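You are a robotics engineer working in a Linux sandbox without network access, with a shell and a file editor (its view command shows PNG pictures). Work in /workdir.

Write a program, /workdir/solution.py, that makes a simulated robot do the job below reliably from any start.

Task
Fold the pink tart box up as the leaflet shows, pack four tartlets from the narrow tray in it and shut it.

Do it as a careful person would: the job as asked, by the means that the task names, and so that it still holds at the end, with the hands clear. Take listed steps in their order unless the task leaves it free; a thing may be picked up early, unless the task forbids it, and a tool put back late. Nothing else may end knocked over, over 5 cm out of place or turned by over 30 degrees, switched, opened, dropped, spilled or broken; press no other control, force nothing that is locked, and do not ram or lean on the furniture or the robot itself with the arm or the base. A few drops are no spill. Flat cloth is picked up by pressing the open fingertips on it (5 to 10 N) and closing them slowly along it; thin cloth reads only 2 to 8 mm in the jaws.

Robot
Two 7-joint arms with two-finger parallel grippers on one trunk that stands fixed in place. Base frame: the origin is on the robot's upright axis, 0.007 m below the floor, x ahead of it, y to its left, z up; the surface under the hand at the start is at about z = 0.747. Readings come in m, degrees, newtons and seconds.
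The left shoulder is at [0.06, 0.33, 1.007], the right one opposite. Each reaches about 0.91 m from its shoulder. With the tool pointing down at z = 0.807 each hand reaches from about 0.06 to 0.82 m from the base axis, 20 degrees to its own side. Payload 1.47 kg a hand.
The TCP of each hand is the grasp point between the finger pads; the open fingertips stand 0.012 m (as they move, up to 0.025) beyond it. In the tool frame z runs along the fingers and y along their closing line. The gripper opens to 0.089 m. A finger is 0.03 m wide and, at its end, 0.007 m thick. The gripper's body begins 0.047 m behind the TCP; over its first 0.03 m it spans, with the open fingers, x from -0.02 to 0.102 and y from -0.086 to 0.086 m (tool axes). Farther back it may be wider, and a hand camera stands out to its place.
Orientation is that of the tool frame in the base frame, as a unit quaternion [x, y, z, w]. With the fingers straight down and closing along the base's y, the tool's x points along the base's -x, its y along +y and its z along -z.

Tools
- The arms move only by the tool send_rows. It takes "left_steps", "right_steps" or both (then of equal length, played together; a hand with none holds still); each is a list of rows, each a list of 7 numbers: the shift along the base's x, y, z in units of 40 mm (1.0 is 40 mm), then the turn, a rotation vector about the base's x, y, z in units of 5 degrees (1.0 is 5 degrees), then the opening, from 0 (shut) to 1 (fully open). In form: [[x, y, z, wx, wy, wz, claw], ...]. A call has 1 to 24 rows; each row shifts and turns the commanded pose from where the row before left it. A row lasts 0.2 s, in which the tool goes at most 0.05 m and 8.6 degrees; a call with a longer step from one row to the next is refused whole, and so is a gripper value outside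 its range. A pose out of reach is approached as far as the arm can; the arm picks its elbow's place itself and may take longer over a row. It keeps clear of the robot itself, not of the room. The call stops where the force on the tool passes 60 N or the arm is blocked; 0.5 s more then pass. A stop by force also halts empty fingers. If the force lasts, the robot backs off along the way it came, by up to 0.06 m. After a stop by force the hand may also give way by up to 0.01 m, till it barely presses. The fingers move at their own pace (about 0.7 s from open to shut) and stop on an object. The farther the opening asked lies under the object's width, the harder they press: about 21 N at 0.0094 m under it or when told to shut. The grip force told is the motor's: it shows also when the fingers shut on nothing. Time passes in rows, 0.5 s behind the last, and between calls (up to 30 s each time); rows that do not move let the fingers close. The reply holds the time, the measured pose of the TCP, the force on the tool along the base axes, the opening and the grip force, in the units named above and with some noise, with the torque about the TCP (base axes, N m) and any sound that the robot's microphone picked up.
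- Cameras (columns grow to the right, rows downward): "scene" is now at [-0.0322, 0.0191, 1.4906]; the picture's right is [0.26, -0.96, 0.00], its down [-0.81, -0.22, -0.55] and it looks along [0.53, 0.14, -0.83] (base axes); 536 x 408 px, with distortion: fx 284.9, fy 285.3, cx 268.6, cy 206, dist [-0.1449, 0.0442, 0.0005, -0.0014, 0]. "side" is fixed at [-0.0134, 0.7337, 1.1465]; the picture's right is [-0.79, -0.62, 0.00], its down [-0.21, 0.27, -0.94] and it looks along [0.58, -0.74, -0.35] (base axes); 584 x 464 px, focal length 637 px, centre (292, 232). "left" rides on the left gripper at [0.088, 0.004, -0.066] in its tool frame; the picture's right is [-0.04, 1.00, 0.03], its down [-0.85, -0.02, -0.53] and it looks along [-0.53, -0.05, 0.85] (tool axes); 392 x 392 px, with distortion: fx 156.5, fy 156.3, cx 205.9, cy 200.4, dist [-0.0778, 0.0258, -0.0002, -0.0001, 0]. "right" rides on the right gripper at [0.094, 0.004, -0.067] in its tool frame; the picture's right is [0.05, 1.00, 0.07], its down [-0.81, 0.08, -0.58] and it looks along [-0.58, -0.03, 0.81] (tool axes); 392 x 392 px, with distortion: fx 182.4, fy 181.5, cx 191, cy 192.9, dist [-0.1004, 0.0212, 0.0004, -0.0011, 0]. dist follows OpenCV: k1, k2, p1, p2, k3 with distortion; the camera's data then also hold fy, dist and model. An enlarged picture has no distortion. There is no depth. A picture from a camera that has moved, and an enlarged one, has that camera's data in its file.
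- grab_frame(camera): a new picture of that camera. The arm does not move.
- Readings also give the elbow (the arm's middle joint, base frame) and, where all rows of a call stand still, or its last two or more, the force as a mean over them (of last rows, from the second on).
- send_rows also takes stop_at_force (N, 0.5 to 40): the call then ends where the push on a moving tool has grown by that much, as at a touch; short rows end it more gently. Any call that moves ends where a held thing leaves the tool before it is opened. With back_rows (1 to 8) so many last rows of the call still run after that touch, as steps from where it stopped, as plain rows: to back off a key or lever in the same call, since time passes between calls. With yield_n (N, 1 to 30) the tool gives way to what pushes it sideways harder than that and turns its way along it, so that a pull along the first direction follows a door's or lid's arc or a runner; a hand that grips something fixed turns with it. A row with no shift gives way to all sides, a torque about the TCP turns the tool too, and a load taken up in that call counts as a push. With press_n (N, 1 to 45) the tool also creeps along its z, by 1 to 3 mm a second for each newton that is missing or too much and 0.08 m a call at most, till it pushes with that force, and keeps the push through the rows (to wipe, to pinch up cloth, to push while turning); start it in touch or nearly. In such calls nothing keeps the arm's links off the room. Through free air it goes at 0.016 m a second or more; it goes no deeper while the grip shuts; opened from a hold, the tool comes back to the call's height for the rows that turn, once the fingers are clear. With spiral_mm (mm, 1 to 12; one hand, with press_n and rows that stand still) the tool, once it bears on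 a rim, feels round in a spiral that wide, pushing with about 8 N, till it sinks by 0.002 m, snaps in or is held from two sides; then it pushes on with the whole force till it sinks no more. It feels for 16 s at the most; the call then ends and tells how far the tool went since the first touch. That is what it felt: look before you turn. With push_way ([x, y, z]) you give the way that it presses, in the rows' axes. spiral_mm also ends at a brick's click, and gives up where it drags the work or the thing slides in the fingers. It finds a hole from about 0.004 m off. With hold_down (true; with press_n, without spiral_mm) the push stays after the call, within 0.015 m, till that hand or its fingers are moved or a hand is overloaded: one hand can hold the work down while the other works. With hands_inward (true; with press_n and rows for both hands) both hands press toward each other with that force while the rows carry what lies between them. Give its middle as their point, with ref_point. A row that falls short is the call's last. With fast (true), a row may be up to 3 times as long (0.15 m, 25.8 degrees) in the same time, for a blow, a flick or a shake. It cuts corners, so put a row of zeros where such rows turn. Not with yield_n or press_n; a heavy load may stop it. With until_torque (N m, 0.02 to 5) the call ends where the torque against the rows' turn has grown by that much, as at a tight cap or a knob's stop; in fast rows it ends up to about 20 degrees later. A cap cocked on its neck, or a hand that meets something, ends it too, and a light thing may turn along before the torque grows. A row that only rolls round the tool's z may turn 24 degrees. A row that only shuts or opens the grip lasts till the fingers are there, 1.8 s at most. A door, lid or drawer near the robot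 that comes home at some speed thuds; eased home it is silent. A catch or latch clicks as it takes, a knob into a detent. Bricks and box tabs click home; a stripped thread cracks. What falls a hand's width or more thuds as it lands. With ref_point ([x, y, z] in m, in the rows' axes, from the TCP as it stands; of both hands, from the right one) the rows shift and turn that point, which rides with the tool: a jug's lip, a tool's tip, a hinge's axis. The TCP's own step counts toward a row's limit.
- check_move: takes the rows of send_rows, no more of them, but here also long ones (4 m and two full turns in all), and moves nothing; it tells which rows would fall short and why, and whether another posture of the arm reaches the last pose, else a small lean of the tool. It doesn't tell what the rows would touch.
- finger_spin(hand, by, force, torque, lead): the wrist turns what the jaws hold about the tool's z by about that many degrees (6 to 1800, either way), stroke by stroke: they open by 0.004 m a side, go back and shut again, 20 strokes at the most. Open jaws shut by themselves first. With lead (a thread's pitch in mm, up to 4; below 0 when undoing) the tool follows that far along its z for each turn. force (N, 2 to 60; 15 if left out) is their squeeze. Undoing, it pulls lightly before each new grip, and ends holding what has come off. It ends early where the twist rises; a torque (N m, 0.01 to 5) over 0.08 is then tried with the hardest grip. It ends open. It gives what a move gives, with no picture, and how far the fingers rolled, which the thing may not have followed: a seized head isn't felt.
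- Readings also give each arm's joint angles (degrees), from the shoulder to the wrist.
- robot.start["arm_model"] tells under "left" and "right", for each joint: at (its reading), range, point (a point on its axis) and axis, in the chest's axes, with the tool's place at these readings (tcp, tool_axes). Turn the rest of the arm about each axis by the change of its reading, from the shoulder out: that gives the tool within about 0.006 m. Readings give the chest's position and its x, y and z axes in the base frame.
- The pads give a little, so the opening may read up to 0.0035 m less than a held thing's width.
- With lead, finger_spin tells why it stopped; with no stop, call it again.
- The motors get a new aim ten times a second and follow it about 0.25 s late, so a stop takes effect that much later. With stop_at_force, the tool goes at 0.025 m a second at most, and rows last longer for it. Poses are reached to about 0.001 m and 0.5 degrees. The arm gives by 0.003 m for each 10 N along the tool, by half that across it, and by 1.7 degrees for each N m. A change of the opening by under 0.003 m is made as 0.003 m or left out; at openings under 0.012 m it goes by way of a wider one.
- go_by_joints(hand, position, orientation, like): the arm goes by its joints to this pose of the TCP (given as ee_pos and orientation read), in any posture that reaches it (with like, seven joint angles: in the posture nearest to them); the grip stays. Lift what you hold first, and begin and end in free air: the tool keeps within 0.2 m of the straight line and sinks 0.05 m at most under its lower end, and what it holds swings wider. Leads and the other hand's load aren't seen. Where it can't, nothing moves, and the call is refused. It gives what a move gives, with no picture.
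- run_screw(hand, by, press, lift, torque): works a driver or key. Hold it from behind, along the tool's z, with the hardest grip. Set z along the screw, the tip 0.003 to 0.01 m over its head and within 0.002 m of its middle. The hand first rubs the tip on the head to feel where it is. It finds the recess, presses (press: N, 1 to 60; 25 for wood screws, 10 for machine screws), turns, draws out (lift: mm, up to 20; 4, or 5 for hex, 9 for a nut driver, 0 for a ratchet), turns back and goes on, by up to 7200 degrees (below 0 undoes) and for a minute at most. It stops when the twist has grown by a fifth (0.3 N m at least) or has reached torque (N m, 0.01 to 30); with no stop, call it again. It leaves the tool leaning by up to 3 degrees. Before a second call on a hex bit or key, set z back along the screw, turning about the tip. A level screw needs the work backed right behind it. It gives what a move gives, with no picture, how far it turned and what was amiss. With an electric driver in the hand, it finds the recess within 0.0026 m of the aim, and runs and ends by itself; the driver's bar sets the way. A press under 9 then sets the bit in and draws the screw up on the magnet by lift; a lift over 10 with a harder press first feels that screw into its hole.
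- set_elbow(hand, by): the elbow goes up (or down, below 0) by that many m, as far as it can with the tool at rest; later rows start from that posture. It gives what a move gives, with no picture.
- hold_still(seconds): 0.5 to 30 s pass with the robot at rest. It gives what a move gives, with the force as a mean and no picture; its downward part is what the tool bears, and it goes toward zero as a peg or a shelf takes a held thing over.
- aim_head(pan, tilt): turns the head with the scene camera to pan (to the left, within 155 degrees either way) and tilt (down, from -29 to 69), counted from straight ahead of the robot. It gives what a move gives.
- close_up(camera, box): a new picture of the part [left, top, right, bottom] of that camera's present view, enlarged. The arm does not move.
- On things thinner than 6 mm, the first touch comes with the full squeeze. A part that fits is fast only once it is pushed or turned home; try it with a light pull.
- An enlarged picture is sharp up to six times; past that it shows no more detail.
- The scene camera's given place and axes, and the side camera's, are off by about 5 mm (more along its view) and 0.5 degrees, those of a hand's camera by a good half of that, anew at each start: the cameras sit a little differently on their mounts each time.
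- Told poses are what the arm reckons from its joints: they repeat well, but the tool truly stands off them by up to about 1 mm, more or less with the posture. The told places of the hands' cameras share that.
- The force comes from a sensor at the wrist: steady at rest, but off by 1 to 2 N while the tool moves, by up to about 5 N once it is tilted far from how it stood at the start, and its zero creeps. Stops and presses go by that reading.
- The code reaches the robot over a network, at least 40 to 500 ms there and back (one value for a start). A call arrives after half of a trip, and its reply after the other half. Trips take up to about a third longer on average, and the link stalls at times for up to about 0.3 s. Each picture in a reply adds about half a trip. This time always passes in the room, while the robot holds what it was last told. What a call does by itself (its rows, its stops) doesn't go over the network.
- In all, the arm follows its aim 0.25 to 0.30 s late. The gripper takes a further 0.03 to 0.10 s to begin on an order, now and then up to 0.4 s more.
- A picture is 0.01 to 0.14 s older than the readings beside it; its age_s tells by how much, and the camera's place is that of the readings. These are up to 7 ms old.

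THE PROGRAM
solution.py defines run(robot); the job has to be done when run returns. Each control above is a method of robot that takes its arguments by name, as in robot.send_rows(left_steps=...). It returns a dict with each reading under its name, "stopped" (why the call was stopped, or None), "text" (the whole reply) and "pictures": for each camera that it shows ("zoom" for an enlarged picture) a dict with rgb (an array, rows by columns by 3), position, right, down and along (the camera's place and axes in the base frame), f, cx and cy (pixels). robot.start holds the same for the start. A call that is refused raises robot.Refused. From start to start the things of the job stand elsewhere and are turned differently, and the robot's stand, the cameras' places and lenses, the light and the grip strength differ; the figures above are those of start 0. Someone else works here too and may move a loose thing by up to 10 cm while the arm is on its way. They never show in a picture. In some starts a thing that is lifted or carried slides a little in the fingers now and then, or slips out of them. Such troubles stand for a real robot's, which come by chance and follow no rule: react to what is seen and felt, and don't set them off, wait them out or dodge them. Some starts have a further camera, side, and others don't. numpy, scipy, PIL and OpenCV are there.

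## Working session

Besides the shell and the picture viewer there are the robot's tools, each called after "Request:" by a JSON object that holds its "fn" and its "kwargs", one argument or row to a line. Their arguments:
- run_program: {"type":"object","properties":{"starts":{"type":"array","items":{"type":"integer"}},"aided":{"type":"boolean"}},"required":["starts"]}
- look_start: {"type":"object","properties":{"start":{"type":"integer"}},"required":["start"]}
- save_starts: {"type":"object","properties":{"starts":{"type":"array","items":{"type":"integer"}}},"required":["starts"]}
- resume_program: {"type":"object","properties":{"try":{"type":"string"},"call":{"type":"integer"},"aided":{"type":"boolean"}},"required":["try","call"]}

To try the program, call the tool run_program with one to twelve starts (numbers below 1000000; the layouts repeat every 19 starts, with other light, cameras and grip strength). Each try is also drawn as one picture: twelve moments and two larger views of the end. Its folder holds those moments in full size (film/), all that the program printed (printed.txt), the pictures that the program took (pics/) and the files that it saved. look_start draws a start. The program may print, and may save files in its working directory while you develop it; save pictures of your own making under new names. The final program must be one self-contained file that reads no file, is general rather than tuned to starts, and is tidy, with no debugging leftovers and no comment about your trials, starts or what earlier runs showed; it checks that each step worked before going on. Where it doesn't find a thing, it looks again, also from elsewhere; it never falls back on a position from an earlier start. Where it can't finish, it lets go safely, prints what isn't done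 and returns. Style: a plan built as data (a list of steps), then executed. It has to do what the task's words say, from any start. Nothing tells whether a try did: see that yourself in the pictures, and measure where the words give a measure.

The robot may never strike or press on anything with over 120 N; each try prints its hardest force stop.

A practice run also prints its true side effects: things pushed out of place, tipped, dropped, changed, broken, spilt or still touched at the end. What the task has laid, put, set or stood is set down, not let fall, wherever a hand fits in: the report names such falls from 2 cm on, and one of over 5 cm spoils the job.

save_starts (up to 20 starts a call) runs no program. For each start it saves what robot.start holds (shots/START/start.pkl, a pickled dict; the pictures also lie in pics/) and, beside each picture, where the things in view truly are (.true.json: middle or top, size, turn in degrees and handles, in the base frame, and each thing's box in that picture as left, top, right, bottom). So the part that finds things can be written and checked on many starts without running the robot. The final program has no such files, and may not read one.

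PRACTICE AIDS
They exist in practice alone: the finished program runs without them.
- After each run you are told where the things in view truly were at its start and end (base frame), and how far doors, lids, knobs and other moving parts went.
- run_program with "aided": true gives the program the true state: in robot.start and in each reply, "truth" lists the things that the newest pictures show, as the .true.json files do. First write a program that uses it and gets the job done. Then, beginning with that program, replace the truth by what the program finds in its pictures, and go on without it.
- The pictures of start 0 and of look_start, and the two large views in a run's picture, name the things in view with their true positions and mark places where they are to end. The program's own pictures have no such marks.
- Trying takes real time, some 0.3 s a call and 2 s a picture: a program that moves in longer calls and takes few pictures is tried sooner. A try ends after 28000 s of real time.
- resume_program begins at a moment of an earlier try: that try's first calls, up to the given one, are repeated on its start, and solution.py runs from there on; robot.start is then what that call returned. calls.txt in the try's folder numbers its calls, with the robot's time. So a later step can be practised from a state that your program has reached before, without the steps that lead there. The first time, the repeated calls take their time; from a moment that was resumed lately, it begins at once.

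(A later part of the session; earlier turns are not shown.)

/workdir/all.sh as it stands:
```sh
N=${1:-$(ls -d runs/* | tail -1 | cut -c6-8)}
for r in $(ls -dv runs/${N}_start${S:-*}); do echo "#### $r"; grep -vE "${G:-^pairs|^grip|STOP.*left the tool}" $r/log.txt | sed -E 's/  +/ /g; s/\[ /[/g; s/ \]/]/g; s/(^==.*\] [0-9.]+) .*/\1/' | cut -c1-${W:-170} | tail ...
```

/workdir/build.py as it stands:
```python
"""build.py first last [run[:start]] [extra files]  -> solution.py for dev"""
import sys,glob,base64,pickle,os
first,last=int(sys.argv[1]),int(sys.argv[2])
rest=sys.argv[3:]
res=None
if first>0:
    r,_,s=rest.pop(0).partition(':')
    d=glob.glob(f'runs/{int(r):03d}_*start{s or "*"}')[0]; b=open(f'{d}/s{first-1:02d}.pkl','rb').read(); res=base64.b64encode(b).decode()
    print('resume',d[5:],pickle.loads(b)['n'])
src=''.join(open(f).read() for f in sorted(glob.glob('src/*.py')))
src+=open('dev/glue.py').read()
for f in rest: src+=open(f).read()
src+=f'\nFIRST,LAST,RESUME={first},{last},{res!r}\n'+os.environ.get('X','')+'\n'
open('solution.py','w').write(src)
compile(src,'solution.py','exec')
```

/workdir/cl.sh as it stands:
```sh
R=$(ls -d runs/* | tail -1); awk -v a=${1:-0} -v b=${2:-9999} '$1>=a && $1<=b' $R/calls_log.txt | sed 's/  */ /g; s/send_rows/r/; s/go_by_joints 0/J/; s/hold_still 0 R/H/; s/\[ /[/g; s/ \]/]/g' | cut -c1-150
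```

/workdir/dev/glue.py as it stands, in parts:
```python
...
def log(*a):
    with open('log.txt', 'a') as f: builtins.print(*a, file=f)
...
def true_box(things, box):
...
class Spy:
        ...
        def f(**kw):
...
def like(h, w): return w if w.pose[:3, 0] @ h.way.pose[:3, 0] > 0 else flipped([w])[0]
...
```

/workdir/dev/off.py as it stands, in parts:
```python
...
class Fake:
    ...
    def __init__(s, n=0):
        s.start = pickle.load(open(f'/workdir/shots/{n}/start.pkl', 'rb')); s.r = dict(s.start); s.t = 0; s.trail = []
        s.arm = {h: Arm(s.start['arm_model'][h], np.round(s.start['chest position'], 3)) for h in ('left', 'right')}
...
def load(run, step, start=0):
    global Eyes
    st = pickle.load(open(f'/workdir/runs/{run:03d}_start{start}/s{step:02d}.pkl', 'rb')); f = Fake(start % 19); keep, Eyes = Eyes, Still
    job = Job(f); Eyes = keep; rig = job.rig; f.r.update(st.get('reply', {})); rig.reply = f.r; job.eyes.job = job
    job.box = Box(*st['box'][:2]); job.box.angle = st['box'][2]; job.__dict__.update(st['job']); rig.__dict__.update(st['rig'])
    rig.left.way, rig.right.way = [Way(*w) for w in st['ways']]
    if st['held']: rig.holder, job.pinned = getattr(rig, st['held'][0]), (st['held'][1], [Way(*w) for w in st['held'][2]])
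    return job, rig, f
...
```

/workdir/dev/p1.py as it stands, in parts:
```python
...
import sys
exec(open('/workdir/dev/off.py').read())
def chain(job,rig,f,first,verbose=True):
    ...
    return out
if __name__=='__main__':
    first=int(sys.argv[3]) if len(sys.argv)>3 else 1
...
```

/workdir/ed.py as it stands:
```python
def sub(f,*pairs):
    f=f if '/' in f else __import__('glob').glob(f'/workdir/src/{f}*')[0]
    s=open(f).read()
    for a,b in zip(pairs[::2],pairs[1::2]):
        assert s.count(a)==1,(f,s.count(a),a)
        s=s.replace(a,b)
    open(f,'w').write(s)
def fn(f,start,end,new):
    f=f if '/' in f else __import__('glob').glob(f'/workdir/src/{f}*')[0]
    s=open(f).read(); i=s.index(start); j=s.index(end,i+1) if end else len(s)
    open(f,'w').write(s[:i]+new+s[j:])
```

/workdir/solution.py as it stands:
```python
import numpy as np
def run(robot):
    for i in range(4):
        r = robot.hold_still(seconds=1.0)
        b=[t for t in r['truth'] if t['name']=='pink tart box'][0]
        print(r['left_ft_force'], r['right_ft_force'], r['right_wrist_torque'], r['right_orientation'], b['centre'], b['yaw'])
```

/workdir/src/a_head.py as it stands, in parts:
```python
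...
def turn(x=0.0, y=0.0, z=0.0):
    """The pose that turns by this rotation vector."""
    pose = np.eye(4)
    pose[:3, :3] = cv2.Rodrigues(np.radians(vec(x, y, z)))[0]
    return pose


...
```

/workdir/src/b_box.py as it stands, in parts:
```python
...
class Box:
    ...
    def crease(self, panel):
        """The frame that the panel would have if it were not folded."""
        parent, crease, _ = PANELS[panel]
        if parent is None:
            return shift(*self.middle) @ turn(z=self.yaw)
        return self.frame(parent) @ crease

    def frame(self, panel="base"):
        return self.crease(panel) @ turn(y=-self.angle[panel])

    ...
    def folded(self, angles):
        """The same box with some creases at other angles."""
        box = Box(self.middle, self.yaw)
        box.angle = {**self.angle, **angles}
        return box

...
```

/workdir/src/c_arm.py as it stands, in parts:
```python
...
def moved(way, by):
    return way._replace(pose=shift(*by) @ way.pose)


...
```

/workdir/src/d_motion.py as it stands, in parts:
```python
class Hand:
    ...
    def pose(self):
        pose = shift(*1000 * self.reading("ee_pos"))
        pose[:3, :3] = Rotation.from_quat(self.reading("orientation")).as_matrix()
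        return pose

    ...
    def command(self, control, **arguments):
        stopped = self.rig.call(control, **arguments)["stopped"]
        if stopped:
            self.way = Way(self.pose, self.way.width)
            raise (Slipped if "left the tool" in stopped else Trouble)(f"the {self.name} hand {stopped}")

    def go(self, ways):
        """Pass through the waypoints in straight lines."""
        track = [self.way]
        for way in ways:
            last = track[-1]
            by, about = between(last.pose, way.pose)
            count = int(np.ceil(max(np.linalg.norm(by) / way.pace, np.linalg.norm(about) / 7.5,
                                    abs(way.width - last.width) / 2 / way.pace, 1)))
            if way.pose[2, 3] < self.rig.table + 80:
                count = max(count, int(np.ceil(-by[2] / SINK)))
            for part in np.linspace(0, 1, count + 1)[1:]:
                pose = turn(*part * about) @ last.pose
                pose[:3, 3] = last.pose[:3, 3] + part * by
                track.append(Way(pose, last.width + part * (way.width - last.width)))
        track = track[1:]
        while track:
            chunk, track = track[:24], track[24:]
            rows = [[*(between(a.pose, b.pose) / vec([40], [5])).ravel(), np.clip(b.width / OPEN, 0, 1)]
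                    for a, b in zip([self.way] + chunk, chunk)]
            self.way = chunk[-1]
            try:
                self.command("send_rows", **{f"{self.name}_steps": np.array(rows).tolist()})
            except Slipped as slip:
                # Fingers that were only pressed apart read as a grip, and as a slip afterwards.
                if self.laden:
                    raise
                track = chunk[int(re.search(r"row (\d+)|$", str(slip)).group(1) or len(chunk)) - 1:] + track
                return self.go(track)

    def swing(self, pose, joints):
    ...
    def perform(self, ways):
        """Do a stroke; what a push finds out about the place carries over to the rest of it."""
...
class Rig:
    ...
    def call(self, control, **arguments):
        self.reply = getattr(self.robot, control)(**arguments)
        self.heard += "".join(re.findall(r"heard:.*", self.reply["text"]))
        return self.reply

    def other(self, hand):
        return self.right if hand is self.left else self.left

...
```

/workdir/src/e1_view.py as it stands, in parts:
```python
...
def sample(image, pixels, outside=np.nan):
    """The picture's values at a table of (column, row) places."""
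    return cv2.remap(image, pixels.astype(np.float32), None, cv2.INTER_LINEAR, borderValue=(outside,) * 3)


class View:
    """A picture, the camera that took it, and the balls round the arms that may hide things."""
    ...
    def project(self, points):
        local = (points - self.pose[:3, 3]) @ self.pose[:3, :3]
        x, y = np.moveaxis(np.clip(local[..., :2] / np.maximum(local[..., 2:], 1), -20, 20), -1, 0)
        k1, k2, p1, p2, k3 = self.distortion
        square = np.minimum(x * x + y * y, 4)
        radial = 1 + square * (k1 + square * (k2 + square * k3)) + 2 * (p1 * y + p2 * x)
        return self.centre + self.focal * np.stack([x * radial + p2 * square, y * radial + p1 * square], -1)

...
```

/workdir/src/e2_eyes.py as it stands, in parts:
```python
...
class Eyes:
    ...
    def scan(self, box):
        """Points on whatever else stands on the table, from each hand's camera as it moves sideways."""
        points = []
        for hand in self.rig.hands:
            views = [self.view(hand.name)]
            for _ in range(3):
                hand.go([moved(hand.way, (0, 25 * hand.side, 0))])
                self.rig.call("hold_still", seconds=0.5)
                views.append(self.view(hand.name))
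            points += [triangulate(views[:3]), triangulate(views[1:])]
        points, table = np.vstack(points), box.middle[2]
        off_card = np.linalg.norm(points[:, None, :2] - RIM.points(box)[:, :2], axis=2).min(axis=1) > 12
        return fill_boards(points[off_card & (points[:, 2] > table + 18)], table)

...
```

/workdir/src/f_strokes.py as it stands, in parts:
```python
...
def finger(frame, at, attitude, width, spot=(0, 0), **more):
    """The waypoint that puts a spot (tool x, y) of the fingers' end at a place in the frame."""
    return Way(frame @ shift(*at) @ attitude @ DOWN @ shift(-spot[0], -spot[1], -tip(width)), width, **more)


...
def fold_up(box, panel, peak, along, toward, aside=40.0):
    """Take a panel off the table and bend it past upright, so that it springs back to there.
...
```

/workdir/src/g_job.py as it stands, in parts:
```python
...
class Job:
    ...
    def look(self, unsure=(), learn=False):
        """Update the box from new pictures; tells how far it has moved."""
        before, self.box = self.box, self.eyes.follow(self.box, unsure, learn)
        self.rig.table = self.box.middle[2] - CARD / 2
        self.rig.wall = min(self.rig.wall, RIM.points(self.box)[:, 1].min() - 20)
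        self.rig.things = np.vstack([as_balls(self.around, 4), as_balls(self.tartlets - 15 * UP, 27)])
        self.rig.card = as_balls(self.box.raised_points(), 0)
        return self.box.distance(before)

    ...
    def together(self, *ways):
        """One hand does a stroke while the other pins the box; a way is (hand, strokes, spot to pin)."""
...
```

```bash
cd /workdir && G='^grip' bash all.sh
```

```text
#### runs/055_start12
pairs 4.0 left (20, (-56, 0, 88.7, 90)) [-16. 42. 40. 86. -21. 81. 23.] [55. 31. 3. 97. 5. 39. 139.] gap 18.0
 69 l [136. 16. 88.] w22 [0.3 -0.2 0.2] [528.9 -194.1 740.] 184.9 
 70 l [137. 17. 14.] w22 [0.2 -0.3 0.3] [528.9 -194.1 740.] 184.9 
 71 l [137. 16. 3.] w22 [0.3 -0.7 2.2] [528.9 -194.1 740.] 184.9 
 72 l [137. 16. 3.] w22 [0.4 -0.5 3.6] [528.9 -194.1 740.] 184.9 
 73 l [132. 17. 3.] w22 [2.1 -0.1 3.4] [528.9 -194.1 740.] 184.9 
 74 l [130. 17. 3.] w23 [6.7 -0.5 3.2] [528.9 -194.1 740.] 184.9 
 75 l [129. 17. 3.] w23 [8.2 -2.1 5.6] [529. -194.1 740.] 184.9 
 76 l [129. 17. 3.] w23 [7.9 1. 3.3] [529. -194.1 740.] 184.9 
 77 l [129. 17. 3.] w23 [8.8 0.4 3.5] [529. -194.1 740.] 184.9 
 STOP stopped in row 1 (left hand): the held thing left the tool; the commanded pose is now the measured one
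 79 l [119. 13. 7.] w22 [-0. -0.4 0.] [529.9 -194.1 740.] 184.8 
 79 l [119. 13. 7.] w22 [-0. -0.4 0.] [529.9 -194.1 740.] 184.8 
 80 l [120. 13. 11.] w22 [0.3 -0.3 0.4] [529.9 -194.1 740.] 184.8 
 81 l [119. 13. 15.] w22 [0.3 0.2 0.4] [529.9 -194.1 740.] 184.8 
 82 l [117. 13. 18.] w22 [0.4 -0.1 0.5] [529.9 -194.1 740.] 184.8 
 84 l [116. 13. 23.] w22 [-0.1 -0.1 0.1] [529.9 -194.1 740.] 184.8 
 85 l [115. 13. 26.] w22 [0.3 -0.5 0.1] [529.9 -194.1 740.] 184.8 
 86 l [114. 12. 30.] w22 [0.4 -0.4 0.1] [529.9 -194.1 740.] 184.8 
 87 l [112. 13. 33.] w22 [0.2 -0.3 0.4] [529.9 -194.1 740.] 184.8 
 88 l [109. 12. 37.] w22 [0.2 -0.5 0.1] [529.9 -194.1 740.] 184.8 
 90 l [121. 12. 49.] w22 [0.2 -0.3 0.5] [530. -194.1 740.] 184.8 
 91 l [130. -26. 40.] w46 [-0.1 -0.4 0.6] [530. -194.2 740.] 184.8 
 92 l [129. -26. 9.] w46 [0.3 -0.3 0.4] [530. -194.2 740.] 184.8 
 93 l [112. -27. 10.] w46 [0.2 -0.2 0.6] [530. -194.2 740.] 184.8 
 94 l [110. -27. 17.] w46 [0.2 -0.3 0.6] [530. -194.2 740.] 184.8 
 95 l [107. -27. 25.] w46 [0.3 -1.2 0.1] [530. -194.2 740.] 184.8 
 96 l [105. -26. 30.] w40 [0.4 -0.3 0.3] [530. -194.2 740.] 184.8 
 97 l [102. -27. 34.] w34 [0.2 -0.6 0.3] [530. -194.2 740.] 184.8 
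 98 l [99. -27. 37.] w29 [0.5 -0.2 0.3] [530. -194.2 740.] 184.8 
 99 l [96. -28. 39.] w24 [0.5 -0.3 0.4] [530. -194.2 740.] 184.8 
 100 l [89. -28. 40.] w21 [0.7 -0.6 0.1] [530. -194.2 740.] 184.8 
 101 l [81. -28. 40.] w21 [0.5 -0.4 0.4] [530. -194.2 740.] 184.8 
 102 l [73. -28. 43.] w21 [0.2 -0.2 0.3] [530. -194.2 740.] 184.8 
 103 l [63. -28. 42.] w21 [0.2 -0.7 -0.1] [530. -194.2 740.] 184.8 
 104 l [57. -28. 38.] w21 [0.4 -0.5 0.1] [530. -194.2 740.] 184.8 
 105 l [50. -28. 33.] w21 [0.3 -0.3 0.] [530. -194.2 740.] 184.8 
 106 l [44. -28. 28.] w21 [0.3 -0.2 0.3] [530. -194.2 740.] 184.8 
 107 l [39. -28. 21.] w21 [0.5 -0.1 0.3] [530. -194.2 740.] 184.8 
 109 l [49. -29. 36.] w21 [0.3 -0.4 0.2] [530. -194.2 740.] 184.8 
 110 l [65. -28. 44.] w21 [0.5 -0.5 0.3] [530. -194.2 740.] 184.8 
 111 l [82. -29. 44.] w21 [0. -0.7 0.] [530. -194.2 740.] 184.8 
 112 l [84. -28. 89.] w21 [-0.2 -0.2 0.1] [530. -194.2 740.] 184.8 
 look 115 0.56 [-1.1 1.3 0.4 0.1] ns=71/0 nfe=-12/0 nbe=-12/0
 look 119 0.79 [-1.1 1.2 0.4 0.2] nfe=-12/0 nbe=-12/0
 120 l [137. 16. 88.] w21 [-0.1 0.2 -0.6] [530. -194.1 740.] 184.8 
 121 l [136. 16. 13.] w21 [-0.1 0. 0.] [530. -194.1 740.] 184.8 
 122 l [137. 16. 3.] w21 [0.5 -0.3 2.8] [530.1 -194.2 740.] 184.9 
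 123 l [133. 17. 3.] w21 [1.1 0.3 2.5] [530.3 -194.3 740.] 184.8 
 124 l [125. 16. 3.] w21 [2.5 -0.1 3.2] [534.6 -194.3 740.] 184.5 
 125 l [121. 15. 4.] w21 [2.7 -0.1 2.5] [538.7 -193.8 740.] 183.9 
 126 l [117. 15. 4.] w22 [2.7 -0.1 3.5] [542.6 -194.1 740.] 183.8 
 127 l [113. 15. 3.] w22 [2.4 -0.3 2.8] [546.6 -194.3 740.] 183.6 
 128 l [109. 15. 4.] w22 [2.3 0.9 2.4] [550.2 -194.5 740.] 183.2 
 129 l [105. 15. 4.] w22 [2.8 0.2 2.] [554.9 -194.8 740.] 183.1 
 130 l [101. 16. 3.] w22 [2.9 -0.1 3.8] [558.6 -195.1 740.] 183.0 
 131 l [97. 16. 4.] w22 [2.9 0. 2.8] [562.8 -195.2 740.] 182.6 
TROUBLE the left hand did not feel what it should touch
ld_up(self.box, panel, 157, 0, to)],
 ~~~~~~~~~~~~~^^^^^^^^^^^^^^^^^^^^^^^^^^^^^^^^^^^^^^^^^^^^^^^^^^^^^^^^^^^^^^^^^^^^^^^^^^^^^
 (-56 * out, 0, OPEN, 90 * out * hand.side)) for hand in self.rig.hands])
 ^^^^^^^^^^^^^^^^^^^^^^^^^^^^^^^^^^^^^^^^^^^^^^^^^^^^^^^^^^^^^^^^^^^^^^^^
 File "solution.py", line 1187, in together
 return hand.perform(ways_of(options[i].make, options[i].flip))
 ~~~~~~~~~~~~^^^^^^^^^^^^^^^^^^^^^^^^^^^^^^^^^^^^^^^^^^^
 File "solution.py", line 1438, in traced_perform
 try: return _perform(self, ways)
 ~~~~~~~~^^^^^^^^^^^^
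 File "solution.py", line 414, in perform
 self.feel(way.push)
 ~~~~~~~~~^^^^^^^^^^
 File "solution.py", line 390, in feel
 raise Trouble(f"the {self.name} hand did not feel what it should touch")
<run_path>.Trouble: the left hand did not feel what it should touch
```

```bash
cd /workdir && bash cl.sh 63 80; bash cl.sh 122 125; grep -n "" runs/055_start12/calls.txt | sed -n '76,80p' | cut -c1-400
```

```text
63 r 11 R 4.5 [391.8 -216.1 852.9] [0.4 0.1 -0.2] 22.1 [572.6 -189.5 757.] [-0.9 -0.8 27.8] 89.2
64 r 1 R 1.0 [391.5 -216.3 853.2] [0.3 0.1 -0.3] 22.1 [572.8 -189.3 756.9] [-4.9 -2.2 36.] 89.2
65 r 1 R 0.9 [391.6 -216.3 853.1] [0.4 -0.1 -0.2] 22.1 [572.8 -189.4 756.8] [0.2 0.4 33.6] 89.2
69 r 1 L 2.4 [392.7 -215.2 853.2] [0.1 0.1 0.] 22.1 [572.8 -189.7 756.8] [2.1 0.7 32.6] 89.2
70 r 7 L 2.2 [391.8 -215.7 778.3] [0.2 0.2 0.1] 22.1 [572.7 -189.7 756.8] [1.9 0.7 32.7] 89.2
71 r 3 L 1.4 [392.1 -215.3 768.1] [0. 0.6 2.] 22.1 [572.7 -189.7 756.8] [2.1 0.7 32.6] 89.2
72 r 1 L 0.9 [392. -215.3 767.9] [0. 0.4 3.4] 22.1 [572.7 -189.7 756.8] [2. 0.5 32.6] 89.2
73 r 3 L 1.4 [396.5 -215.9 767.8] [-1.7 -0.2 3.2] 22.1 [572.7 -189.7 756.8] [2. 0.5 32.7] 89.2
74 r 4 L 1.6 [399.5 -215.3 767.6] [-6.3 -0.2 3.] 22.8 [572.7 -189.7 756.8] [2.2 0.6 32.4] 89.2
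75 r 1 L 1.0 [399.8 -215.4 767.6] [-8. 1.3 5.4] 23.2 [572.8 -189.7 756.8] [2.5 0.7 32.1] 89.2
76 r 1 L 1.0 [399.8 -215.3 767.6] [-7.4 -1.8 3.1] 23.2 [572.8 -189.7 756.8] [2.5 0.7 32.1] 89.2
77 r 1 L 1.0 [400. -215.3 767.6] [-8.3 -1.3 3.3] 23.2 [572.9 -189.7 756.8] [2.8 0.6 32.1] 89.2
78 r 1 L 1.7 [408.7 -212.2 771.8] [0.2 -0.2 -0.1] 22.1 [572.9 -189.7 757.5] [-0.4 0.2 3.4] 88.8
79 r 1 L 1.0 [409. -210.9 771.8] [0.4 0.3 -0.2] 22.1 [573.8 -189.6 757.4] [-0.3 -0.1 3.9] 88.8
80 r 1 L 1.0 [408.4 -210.9 776.1] [0.1 0.2 0.2] 22.1 [573.8 -189.6 757.4] [-0.5 -0.1 4.1] 88.8
122 r 3 L 1.4 [393.2 -215.1 768.] [-0.4 0.7 3.1] 21.1 [574.1 -189.6 757.4] [0.4 0.2 3.6] 88.8
123 r 2 L 1.1 [397. -215.2 767.7] [-1. 0. 2.8] 21.1 [574.3 -189.7 757.4] [0.8 0.2 3.4] 88.8
124 r 4 L 1.7 [404.5 -213.5 768.3] [-2.4 0.3 3.5] 21.1 [574.5 -190. 757.4] [1.6 0.2 3.] 88.8
125 r 1 L 1.0 [408.4 -212.2 768.4] [-2.6 0.3 2.8] 21.1 [574.3 -190. 757.4] [1.6 0.1 3.2] 88.8
76:76 83.7 s send_rows
77:77 84.7 s send_rows
78:78 86.4 s send_rows
79:79 87.4 s send_rows
80:80 88.4 s send_rows
```

```bash
cd /workdir
cat > /tmp/e.py <<'EOF'
from ed import *
sub('d_','''            self.way = Way(self.pose, self.way.width)
            raise''','''            for hand in self.rig.hands:
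                hand.way = Way(hand.pose, hand.way.width)
            raise''','''            self.way = chunk[-1]
''','''            self.way, kept = chunk[-1], self.rig.other(self).way
''','''                return self.go(track)
''','''                self.rig.other(self).go([kept])
                return self.go(track)
''')
EOF
PYTHONPATH=. python3 /tmp/e.py; cat > dev/x.py <<'EOF'
def extra(job):
    rig=job.rig; h=rig.left; P='near side'
    job.together((h,[lambda: fold_up(job.box,P,157,0,-1)[:2]],(-56,0,OPEN,90)))
    def NT():
        b=true_box(rig.reply['truth'],job.box.folded({})); f=b.frame(P)[:3,:3].T@(h.force-h.tare); return b.angle[P],f[0],-f[2]
    for lean,yaw,tilt,w in ((13,9,2,22),(13,9,-2,22),(13,9,-2,OPEN),(13,9,-6,OPEN),(13,0,0,OPEN),(13,-4,0,OPEN),(0,0,0,OPEN),(3,1,-1,OPEN),(25,9,-4,OPEN),(13,30,-7,OPEN)):
      for mode in ('slip','flip'):
        job.box=true_box(rig.reply['truth'],job.box); fr=job.box.crease(P)
        def way(angle,out,up=0.,**m): return like(h,finger(fr,arc(54+out,angle,-10)+up*UP,turn(x=lean)@turn(z=-yaw)@turn(y=tilt),w,(-PAD,w/2),**m))
        h.go([way(0,5,10)]); rig.call('hold_still',seconds=.5)
        force=4.3 if mode=='slip' else 5; bite=.65*force
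        try: f=h.perform([way(0,5,-1.5,pace=CREEP,push=Push(-3.6*UP,1.)),way(0,-bite,-1.5,pace=CREEP/2,push=Push(-force*fr[:3,0]-2.8*UP,.8,12,True))])
        except Trouble as e: log(e); continue
        z0=h.pose[2,3]; out=[]
        for a,more in ([(a,0) for a in (4,6,8,9.5,11,12.5,14)] if mode=='slip' else [(5,m) for m in np.arange(0,14,1.5)]):
            h.go([moved(way(a,-bite-more,-1.5),f)]); an,N,T=NT()
            if N<1: out.append('X'); break
            out.append(f"{an:.1f}/{h.pose[2,3]-z0-54*sin(an):.1f}({N:.1f},{T:.1f})")
        log(lean,yaw,tilt,round(w),mode,' '.join(out[:1]+out[1:][-3:]))
        h.go([moved(way(a,8),f)])
EOF
python3 build.py 1 0 48:12 dev/x.py
```

```text
resume 048_start12 55
```

Request:
{"fn": "resume_program", "kwargs": {
  "try": "048_start12",
  "call": 55,
  "aided": true
}}

```text
start 12: the program ran to its end; ended at 363 s after 269 calls; force stops 0; side effects: party box is still touched; picture: runs/056_start12/film.png
truly, at the start (base frame, m): pink tart box middle [0.527, -0.195, 0.74], turned -175.0 degrees; tartlet middle [0.478, 0.125, 0.755], turned -68.0 degrees; pink tart box inside top [0.527, -0.197, 0.741], turned -175.0 degrees; tartlet middle [0.616, 0.15, 0.755], turned 0.0 degrees; tartlet middle [0.533, 0.156, 0.755], turned -179.0 degrees; tartlet middle [0.711, 0.155, 0.755], turned -173.0 degrees; pink tart box front wall middle [0.517, -0.079, 0.74], turned to -0.0 degrees (shut 90.0, open 0.0); pink tart box right front ear middle [0.405, -0.089, 0.74], turned to -0.0 degrees (shut 90.0, open 0.0); pink tart box wall top middle [0.514, -0.05, 0.74], turned to -0.0 degrees (shut 90.0, open 0.0); pink tart box right side middle [0.414, -0.205, 0.74], turned to -0.0 degrees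 (shut 90.0, open 0.0); pink tart box inner wall middle [0.512, -0.021, 0.74], turned to -0.0 degrees (shut 90.0, open 0.0); pump barrel middle [0.498, 0.242, 0.765], turned -75.0 degrees; pink tart box left front ear middle [0.629, -0.07, 0.74], turned to -0.0 degrees (shut 90.0, open 0.0); pink tart box left side middle [0.64, -0.186, 0.74], turned to -0.0 degrees (shut 90.0, open 0.0); pink tart box back wall middle [0.537, -0.312, 0.74], turned to -0.0 degrees (shut 90.0, open 0.0); pink tart box right back ear middle [0.424, -0.321, 0.74], turned to 0.0 degrees (shut 90.0, open 0.0)
truly, at the end (base frame, m): pink tart box middle [0.529, -0.195, 0.74], turned -175.0 degrees; tartlet middle [0.478, 0.125, 0.755], turned -68.0 degrees; pink tart box inside top [0.53, -0.197, 0.741], turned -175.0 degrees; tartlet middle [0.616, 0.15, 0.755], turned 0.0 degrees; tartlet middle [0.533, 0.156, 0.755], turned -179.0 degrees; tartlet middle [0.711, 0.155, 0.755], turned -173.0 degrees; pink tart box right side middle [0.417, -0.205, 0.74], turned to 0.0 degrees (shut 90.0, open 0.0); pink tart box left side middle [0.642, -0.186, 0.74], turned to 0.0 degrees (shut 90.0, open 0.0); pink tart box right back ear middle [0.427, -0.321, 0.74], turned to 0.0 degrees (shut 90.0, open 0.0); pink tart box front wall middle [0.52, -0.079, 0.74], turned to 0.0 degrees (shut 90.0, open 0.0); pink tart box back wall middle [0.539, -0.312, 0.74], turned to 0.0 degrees (shut 90.0, open 0.0); pink tart box left front ear middle [0.632, -0.07, 0.74], turned to -0.0 degrees (shut 90.0, open 0.0); pink tart box left back ear middle [0.652, -0.301, 0.74], turned to 0.0 degrees (shut 90.0, open 0.0); pink tart box right front ear middle [0.407, -0.089, 0.74], turned to 0.0 degrees (shut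 90.0, open 0.0); pink tart box wall top middle [0.517, -0.05, 0.74], turned to -0.0 degrees (shut 90.0, open 0.0); pink tart box inner wall middle [0.515, -0.021, 0.74], turned to -0.0 degrees (shut 90.0, open 0.0)
truly, parts that move: pink tart box front wall turns from 90 (shut) to 0 (open) degrees: -0 at the start, -0 to -0 on the way, 0 at the end; pink tart box right front ear turns from 90 (shut) to 0 (open) degrees: -0 at the start, -0 to -0 on the way, 0 at the end; pink tart box wall top turns from 90 (shut) to 0 (open) degrees: -0 at the start, -0 to -0 on the way, -0 at the end; pink tart box right side turns from 90 (shut) to 0 (open) degrees: -0 at the start, -0 to 2.5 on the way, 0 at the end; pink tart box inner wall turns from 90 (shut) to 0 (open) degrees: -0 at the start, -0 to -0 on the way, -0 at the end; pink tart box left front ear turns from 90 (shut) to 0 (open) degrees: -0 at the start, -0 to -0 on the way, -0 at the end; pink tart box left side turns from 90 (shut) to 0 (open) degrees: -0 at the start, -0 to -0 on the way, 0 at the end; pink tart box back wall turns from 90 (shut) to 0 (open) degrees: -0 at the start, -0 to -0 on the way, 0 at the end
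```

```bash
cd /workdir && bash all.sh
```

```text
#### runs/056_start12
13 9 2 22 slip 0.8/-0.1(3.2,0.1) 2.5/0.1(2.9,0.5) X
13 9 2 22 flip 1.9/-0.2(3.0,0.4) 0.3/-0.3(10.1,-1.5) 0.2/-0.3(10.8,-1.6) X
13 9 -2 22 slip X
13 9 -2 22 flip X
13 9 -2 89 slip 1.5/-0.1(3.3,-0.9) 2.1/0.0(2.8,0.3) X
13 9 -2 89 flip X
the left hand did not feel what it should touch
the left hand did not feel what it should touch
the left hand did not feel what it should touch
the left hand did not feel what it should touch
the left hand did not feel what it should touch
the left hand did not feel what it should touch
the left hand did not feel what it should touch
the left hand did not feel what it should touch
the left hand did not feel what it should touch
the left hand did not feel what it should touch
the left hand did not feel what it should touch
the left hand did not feel what it should touch
the left hand did not feel what it should touch
the left hand did not feel what it should touch
```

```bash
cd /workdir && bash cl.sh 68 175 | sed -E 's/^([0-9]+ [rH] [0-9]*) ?[LR]? [0-9.]+/\1/; s/ [0-9.]+ \[5[0-9.]+ [-0-9.]+ [0-9.]+\] \[([-0-9.]+) [-0-9.]+ ([0-9.]+)\].*/ | \1 \2/' | awk 'NR<=42 || NR>=80' | paste - - | cut -c1-200
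```

```text
70 r 8 [391.3 -216. 778.] [-0.1 0. -0.1] | 0.1 34.1	71 r 1 [391.8 -206.9 777.1] [0.2 0.5 0.1] | 0.3 33.9
72 H 1.2 [391.8 -206.9 777.3] [0.1 0.4 0.1] | 0.4 33.9	73 r 3 [391.9 -207. 768.] [0.1 0.6 2.8] | 0.6 33.6
74 r 4 [397.5 -206.4 768.] [-2. -0.5 3.6] | 0.6 33.8	75 r 1 [397.7 -206.5 768.] [-3.5 0.5 3.8] | 0.5 33.8
76 r 1 [397.8 -206.3 768.7] [-3. -0.9 0.] | 0.6 33.7	77 r 1 [398.1 -206.2 770.5] [-2.7 -1. -0.3] | 0.5 33.8
78 r 1 [400.6 -205.5 773.6] [0.1 0.3 -0.1] | 0.4 34.	79 r 1 [391.1 -206.1 777.6] [0.1 0.3 0.] | 0.7 33.3
80 r 1 [392.4 -207.1 778.] [0.1 0.3 0.] | 0.5 33.7	81 H 1.2 [392.3 -207. 777.9] [-0.1 0.4 -0.1] | 0.4 33.7
82 r 3 [392. -207. 768.1] [-0.5 0.7 2.5] | 0.5 33.5	83 r 4 [397.8 -205.6 768.1] [-3.4 0.4 2.7] | 0.6 33.6
84 r 1 [397.9 -205.6 768.1] [-4.1 0.8 3.] | 0.7 33.5	85 r 1 [398. -205.6 769.7] [-3. -0.8 -0.4] | 0.5 33.6
86 r 1 [398.2 -205.6 769.4] [-4.1 -0.3 0.2] | 0.6 33.5	87 r 1 [398.5 -206. 768.4] [-5.8 0.5 0.1] | 0.9 33.4
88 r 1 [399. -206.1 768.3] [-7. 0. 0.3] | 1.8 33.	89 r 1 [399.7 -206.3 768.3] [-8.1 0.5 0.9] | 2.9 32.2
90 r 1 [400. -206.3 768.2] [-8.7 -0.1 0.7] | 3.4 31.9	91 r 1 [401.1 -206.4 768.1] [-10.3 0.6 1.5] | 5.1 31.
92 r 1 [401.5 -206.4 768.] [-10.9 0. 1.5] | 5.7 30.8	93 r 1 [413.3 -204.4 770.] [0.3 0.3 0.5] | -1. 2.4
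94 r 3 [412.8 -204.5 770.2] [0.1 0.1 0.2] | 3.2 34.4	95 r 1 [411.6 -204.2 770.1] [0.5 0.3 0.9] | 2.9 34.6
96 r 1 [388.2 -206. 773.7] [-0.3 0.1 -0.1] | 2.7 35.	97 r 1 [394.6 -208.7 777.] [0.5 1.2 -0.5] | 2. 35.6
98 H 1.2 [394.5 -208.5 776.7] [0. 0.3 0.3] | 2.7 34.9	99 r 3 [395.4 -208.5 768.5] [-0.3 1.9 4.4] | 2.9 34.8
100 r 4 [400. -208.6 767.9] [-2.1 -0.7 3.2] | 2.8 34.8	101 r 1 [400.1 -208.5 767.9] [-3.1 -0.6 3.2] | 3. 34.5
102 r 1 [400.3 -208.5 767.8] [-3.7 0.3 5.1] | 3. 34.4	103 r 1 [400.4 -208.5 767.8] [-4.3 -1.2 3.5] | 3. 34.5
104 r 1 [404.5 -205.9 769.1] [0. 0.3 -0.3] | 2.9 34.7	105 r 1 [394.2 -206.9 771.7] [0.3 0.3 0.] | 3. 34.5
106 r 1 [394.5 -208.2 777.5] [0.2 0.4 0.1] | 2.8 34.7	107 H 1.2 [394.4 -208. 777.2] [0.3 0.5 -0.1] | 2.6 34.9
108 r 3 [395.2 -208.3 768.6] [-0.5 1.2 3.7] | 2.7 34.8	109 r 4 [399.9 -208.4 767.6] [-2.8 -0.5 2.9] | 2.8 34.7
110 r 1 [400. -208.4 767.5] [-3.3 -0.1 3.5] | 2.8 34.7	111 r 1 [402.8 -206.3 770.1] [-0.1 0.4 -0.1] | 2.6 35.
149 r 1 [437.9 -214.4 754.7] [-0.8 -0.3 2.6] | 2.3 35.4	150 r 1 [437.9 -214.4 754.7] [-0.9 -0.3 2.4] | 2.2 35.4
151 r 1 [438. -214.4 754.7] [-1. -0.4 2.6] | 2.3 35.4	152 r 1 [440.4 -214.1 754.2] [-1.5 -0.2 2.4] | 2.2 35.4
153 r 1 [440.6 -213.9 754.1] [-1.6 -0.2 2.5] | 2.3 35.3	154 r 1 [440.6 -213.9 754.1] [-1.6 -0.3 2.6] | 2.3 35.3
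155 r 1 [440.6 -213.9 754.1] [-1.5 -0.2 2.6] | 2.3 35.3	156 r 1 [440.6 -213.9 754.1] [-1.4 -0.2 2.5] | 2.3 35.4
157 r 1 [440.6 -213.9 754.1] [-1.4 -0.3 2.5] | 2.3 35.3	158 r 1 [440.6 -213.9 754.1] [-1.6 -0.2 2.5] | 2.3 35.4
159 r 1 [440.6 -213.9 754.1] [-1.4 -0.2 2.4] | 2.1 35.3	160 r 1 [440.6 -213.9 754.1] [-1.6 -0.2 2.5] | 2.3 35.3
161 r 1 [440.6 -213.9 754.1] [-1.5 -0.1 2.5] | 2.2 35.4	162 r 1 [440.6 -213.9 754.1] [-1.5 -0.2 2.4] | 2.2 35.3
163 r 1 [440.6 -213.9 754.1] [-1.3 -0.3 2.5] | 2.2 35.3	164 r 2 [384.7 -210.2 769.6] [0.2 0.5 0.1] | 1.9 35.6
165 H 1.2 [384.4 -210. 769.8] [0. 0.3 0.] | 1.8 35.5	166 r 3 [384.2 -210.1 759.5] [-0.5 -0.1 1.3] | 1.9 35.5
167 r 1 [384.5 -210. 759.] [-0.2 -0.1 2.9] | 1.9 35.5	168 r 4 [392.6 -208.4 758.3] [-0.8 -0.2 2.2] | 1.7 35.6
169 r 1 [394.8 -208.4 758.4] [-0.7 0.5 1.7] | 1.8 35.5	170 r 1 [397.2 -209. 758.2] [-0.6 0.2 1.8] | 1.8 35.6
171 r 1 [400. -208.8 757.3] [-1. -0.6 2.3] | 1.7 35.6	172 r 1 [402.8 -208.1 757.] [-1. 0. 1.6] | 1.7 35.5
173 r 1 [405. -208.6 756.] [-0.5 -0.3 2.4] | 1.5 35.8	174 r 1 [407.4 -208.7 755.1] [-0.9 0.2 1.4] | 1.7 35.5
175 r 2 [386.2 -200.7 773.1] [-0.2 0.7 0.5] | 2.1 34.9	
```

```bash
cd /workdir && python3 - <<'EOF'
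from ed import *
fn('/workdir/dev/x.py','    for lean,yaw,tilt,w in','      for mode','    for lean,yaw,tilt,w in ((13,9,2,OPEN),(13,9,3,50),(13,0,3.5,OPEN),(13,-4,4.5,OPEN),(0,0,3.5,OPEN),(4,3,3.5,OPEN),(25,9,-.5,OPEN),(13,30,-3,OPEN)):\n')
sub('/workdir/dev/x.py','[(5,m) for m in np.arange(0,14,1.5)]','[(5+.4*m,m) for m in np.arange(0,17,2)]','(4,6,8,9.5,11,12.5,14)','(4,6,8,9.5,11,12.5)')
EOF
python3 build.py 1 0 48:12 dev/x.py
```

```text
resume 048_start12 55
```

Request:
{"fn": "resume_program", "kwargs": {
  "try": "048_start12",
  "call": 55,
  "aided": true
}}

```text
start 12: the program ran to its end; ended at 327 s after 232 calls; force stops 0; side effects: party box is still touched; picture: runs/057_start12/film.png
truly, at the start (base frame, m): pink tart box middle [0.527, -0.195, 0.74], turned -175.0 degrees; tartlet middle [0.478, 0.125, 0.755], turned -68.0 degrees; pink tart box inside top [0.527, -0.197, 0.741], turned -175.0 degrees; tartlet middle [0.616, 0.15, 0.755], turned 0.0 degrees; tartlet middle [0.533, 0.156, 0.755], turned -179.0 degrees; tartlet middle [0.711, 0.155, 0.755], turned -173.0 degrees; pink tart box front wall middle [0.517, -0.079, 0.74], turned to -0.0 degrees (shut 90.0, open 0.0); pink tart box right front ear middle [0.405, -0.089, 0.74], turned to -0.0 degrees (shut 90.0, open 0.0); pink tart box wall top middle [0.514, -0.05, 0.74], turned to -0.0 degrees (shut 90.0, open 0.0); pink tart box right side middle [0.414, -0.205, 0.74], turned to -0.0 degrees (shut 90.0, open 0.0); pink tart box inner wall middle [0.512, -0.021, 0.74], turned to -0.0 degrees (shut 90.0, open 0.0); pump barrel middle [0.498, 0.242, 0.765], turned -75.0 degrees; pink tart box left front ear middle [0.629, -0.07, 0.74], turned to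 -0.0 degrees (shut 90.0, open 0.0); pink tart box left side middle [0.64, -0.186, 0.74], turned to -0.0 degrees (shut 90.0, open 0.0); pink tart box back wall middle [0.537, -0.312, 0.74], turned to -0.0 degrees (shut 90.0, open 0.0); pink tart box right back ear middle [0.424, -0.321, 0.74], turned to 0.0 degrees (shut 90.0, open 0.0)
truly, at the end (base frame, m): pink tart box middle [0.536, -0.194, 0.74], turned -176.0 degrees; tartlet middle [0.478, 0.125, 0.755], turned -68.0 degrees; pink tart box inside top [0.536, -0.196, 0.741], turned -176.0 degrees; tartlet middle [0.616, 0.15, 0.755], turned 0.0 degrees; tartlet middle [0.533, 0.156, 0.755], turned -179.0 degrees; tartlet middle [0.711, 0.155, 0.755], turned -173.0 degrees; pink tart box right side middle [0.423, -0.203, 0.74], turned to 0.1 degrees (shut 90.0, open 0.0); pink tart box left side middle [0.648, -0.186, 0.74], turned to 0.0 degrees (shut 90.0, open 0.0); pink tart box right back ear middle [0.432, -0.319, 0.74], turned to 0.0 degrees (shut 90.0, open 0.0); pink tart box front wall middle [0.527, -0.078, 0.74], turned to 0.0 degrees (shut 90.0, open 0.0); pink tart box back wall middle [0.545, -0.311, 0.74], turned to 0.0 degrees (shut 90.0, open 0.0); pink tart box right front ear middle [0.414, -0.087, 0.74], turned to 0.0 degrees (shut 90.0, open 0.0); pink tart box left front ear middle [0.639, -0.07, 0.74], turned to 0.0 degrees (shut 90.0, open 0.0); pink tart box left back ear middle [0.657, -0.302, 0.74], turned to 0.0 degrees (shut 90.0, open 0.0); pink tart box wall top middle [0.525, -0.049, 0.74], turned to -0.0 degrees (shut 90.0, open 0.0); pink tart box inner wall middle [0.522, -0.02, 0.74], turned to -0.0 degrees (shut 90.0, open 0.0)
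truly, parts that move: pink tart box front wall turns from 90 (shut) to 0 (open) degrees: -0 at the start, -0 to -0 on the way, 0 at the end; pink tart box right front ear turns from 90 (shut) to 0 (open) degrees: -0 at the start, -0 to -0 on the way, 0 at the end; pink tart box wall top turns from 90 (shut) to 0 (open) degrees: -0 at the start, -0 to -0 on the way, -0 at the end; pink tart box right side turns from 90 (shut) to 0 (open) degrees: -0 at the start, -0 to 8.3 on the way, 0.1 at the end; pink tart box inner wall turns from 90 (shut) to 0 (open) degrees: -0 at the start, -0 to -0 on the way, -0 at the end; pink tart box left front ear turns from 90 (shut) to 0 (open) degrees: -0 at the start, -0 to -0 on the way, 0 at the end; pink tart box left side turns from 90 (shut) to 0 (open) degrees: -0 at the start, -0 to -0 on the way, 0 at the end; pink tart box back wall turns from 90 (shut) to 0 (open) degrees: -0 at the start, -0 to -0 on the way, 0 at the end
```

```bash
cd /workdir && bash all.sh
```

```text
#### runs/057_start12
13 9 2 89 slip -0.0/1.9(2.1,-0.1) X
13 9 2 89 flip X
13 9 3 50 slip 1.8/-0.1(3.1,-0.0) 3.5/-0.1(3.3,0.2) X
13 9 3 50 flip 1.9/-0.7(3.7,0.1) 3.4/-1.4(12.3,0.5) 3.8/-1.1(13.5,1.0) 3.1/-1.6(14.8,0.4)
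13 0 3.5 89 slip 0.3/0.2(2.5,0.0) 5.1/0.1(3.7,0.9) 6.2/-0.0(3.5,1.0) 8.3/0.1(3.4,1.2)
13 0 3.5 89 flip 2.4/0.1(4.0,0.7) 2.7/-0.3(14.4,0.4) 2.8/-0.3(15.5,0.8) 2.7/-0.4(16.1,0.6)
13 -4 4.5 89 slip 0.1/0.1(3.3,0.0) 2.4/0.3(3.1,0.7) 3.6/0.3(3.0,0.8) X
13 -4 4.5 89 flip 2.0/-0.3(3.4,0.2) 2.8/-0.9(13.3,0.1) 2.7/-1.2(14.6,0.2) 2.6/-1.3(14.7,0.3)
0 0 3.5 89 slip 1.1/0.2(3.1,0.3) 6.1/0.1(3.0,1.5) 7.7/-0.0(2.9,1.3) 8.0/0.1(3.1,1.4)
0 0 3.5 89 flip 2.0/0.2(3.5,0.2) 3.4/-0.6(14.3,0.3) 3.8/-0.9(15.5,0.3) 3.8/-0.9(15.5,0.6)
4 3 3.5 89 slip 0.7/0.1(3.1,-0.2) 5.4/0.3(4.2,0.6) 6.3/0.2(4.1,0.8) 8.2/0.2(3.6,1.5)
4 3 3.5 89 flip 2.4/0.0(3.7,0.6) 3.1/-0.4(13.9,0.2) 3.2/-0.5(15.1,0.1) 3.4/-0.6(15.8,0.1)
25 9 -0.5 89 slip 0.8/-0.1(3.7,0.1) X
25 9 -0.5 89 flip 2.7/-0.1(4.4,0.1) 2.9/-1.0(13.0,0.7) 3.0/-0.8(14.5,0.6) 3.0/-1.1(15.2,0.2)
13 30 -3 89 slip X
13 30 -3 89 flip X
```

```bash
cd /workdir && cat > dev/lay.py <<'EOF'
exec(open('/workdir/dev/off.py').read())
import json
from PIL import Image
def layout(n):
    st=pickle.load(open(f'/workdir/shots/{n}/start.pkl','rb')); T={}
    for f in glob.glob(f'/workdir/shots/{n}/pics/*.true.json'):
        d=json.load(open(f))
        for t in (d if isinstance(d,list) else d['things']): T[t['name'],str(t.get('centre'))]=t
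    b=[t for t in T.values() if t['name']=='pink tart box'][0]
    return st,list(T.values()),Box(1000*np.array(b['centre']),b['yaw']%360)
if __name__=='__main__':
    ims=[]
    for n in range(19):
        st,T,box=layout(n); v=View(st['pictures']['scene'],0,np.zeros((0,4)))
        x,y=np.mgrid[900:150:-4.,450:-750:-4.]; g=np.stack([x,y,0*x+box.middle[2]],-1)
        im=sample(v.rgb,v.project(g),0); cv2.putText(im,str(n),(3,180),0,.5,(255,255,0)); cv2.drawMarker(im,(int(470/4),int(390/4)),(0,0,255),0,8)
        ims.append(im)
    ims.append(0*im); Image.fromarray(np.vstack([np.hstack(ims[i:i+4]) for i in range(0,20,4)])).save('v/m.png')
EOF
python3 dev/lay.py
```

```text
(no output)
```

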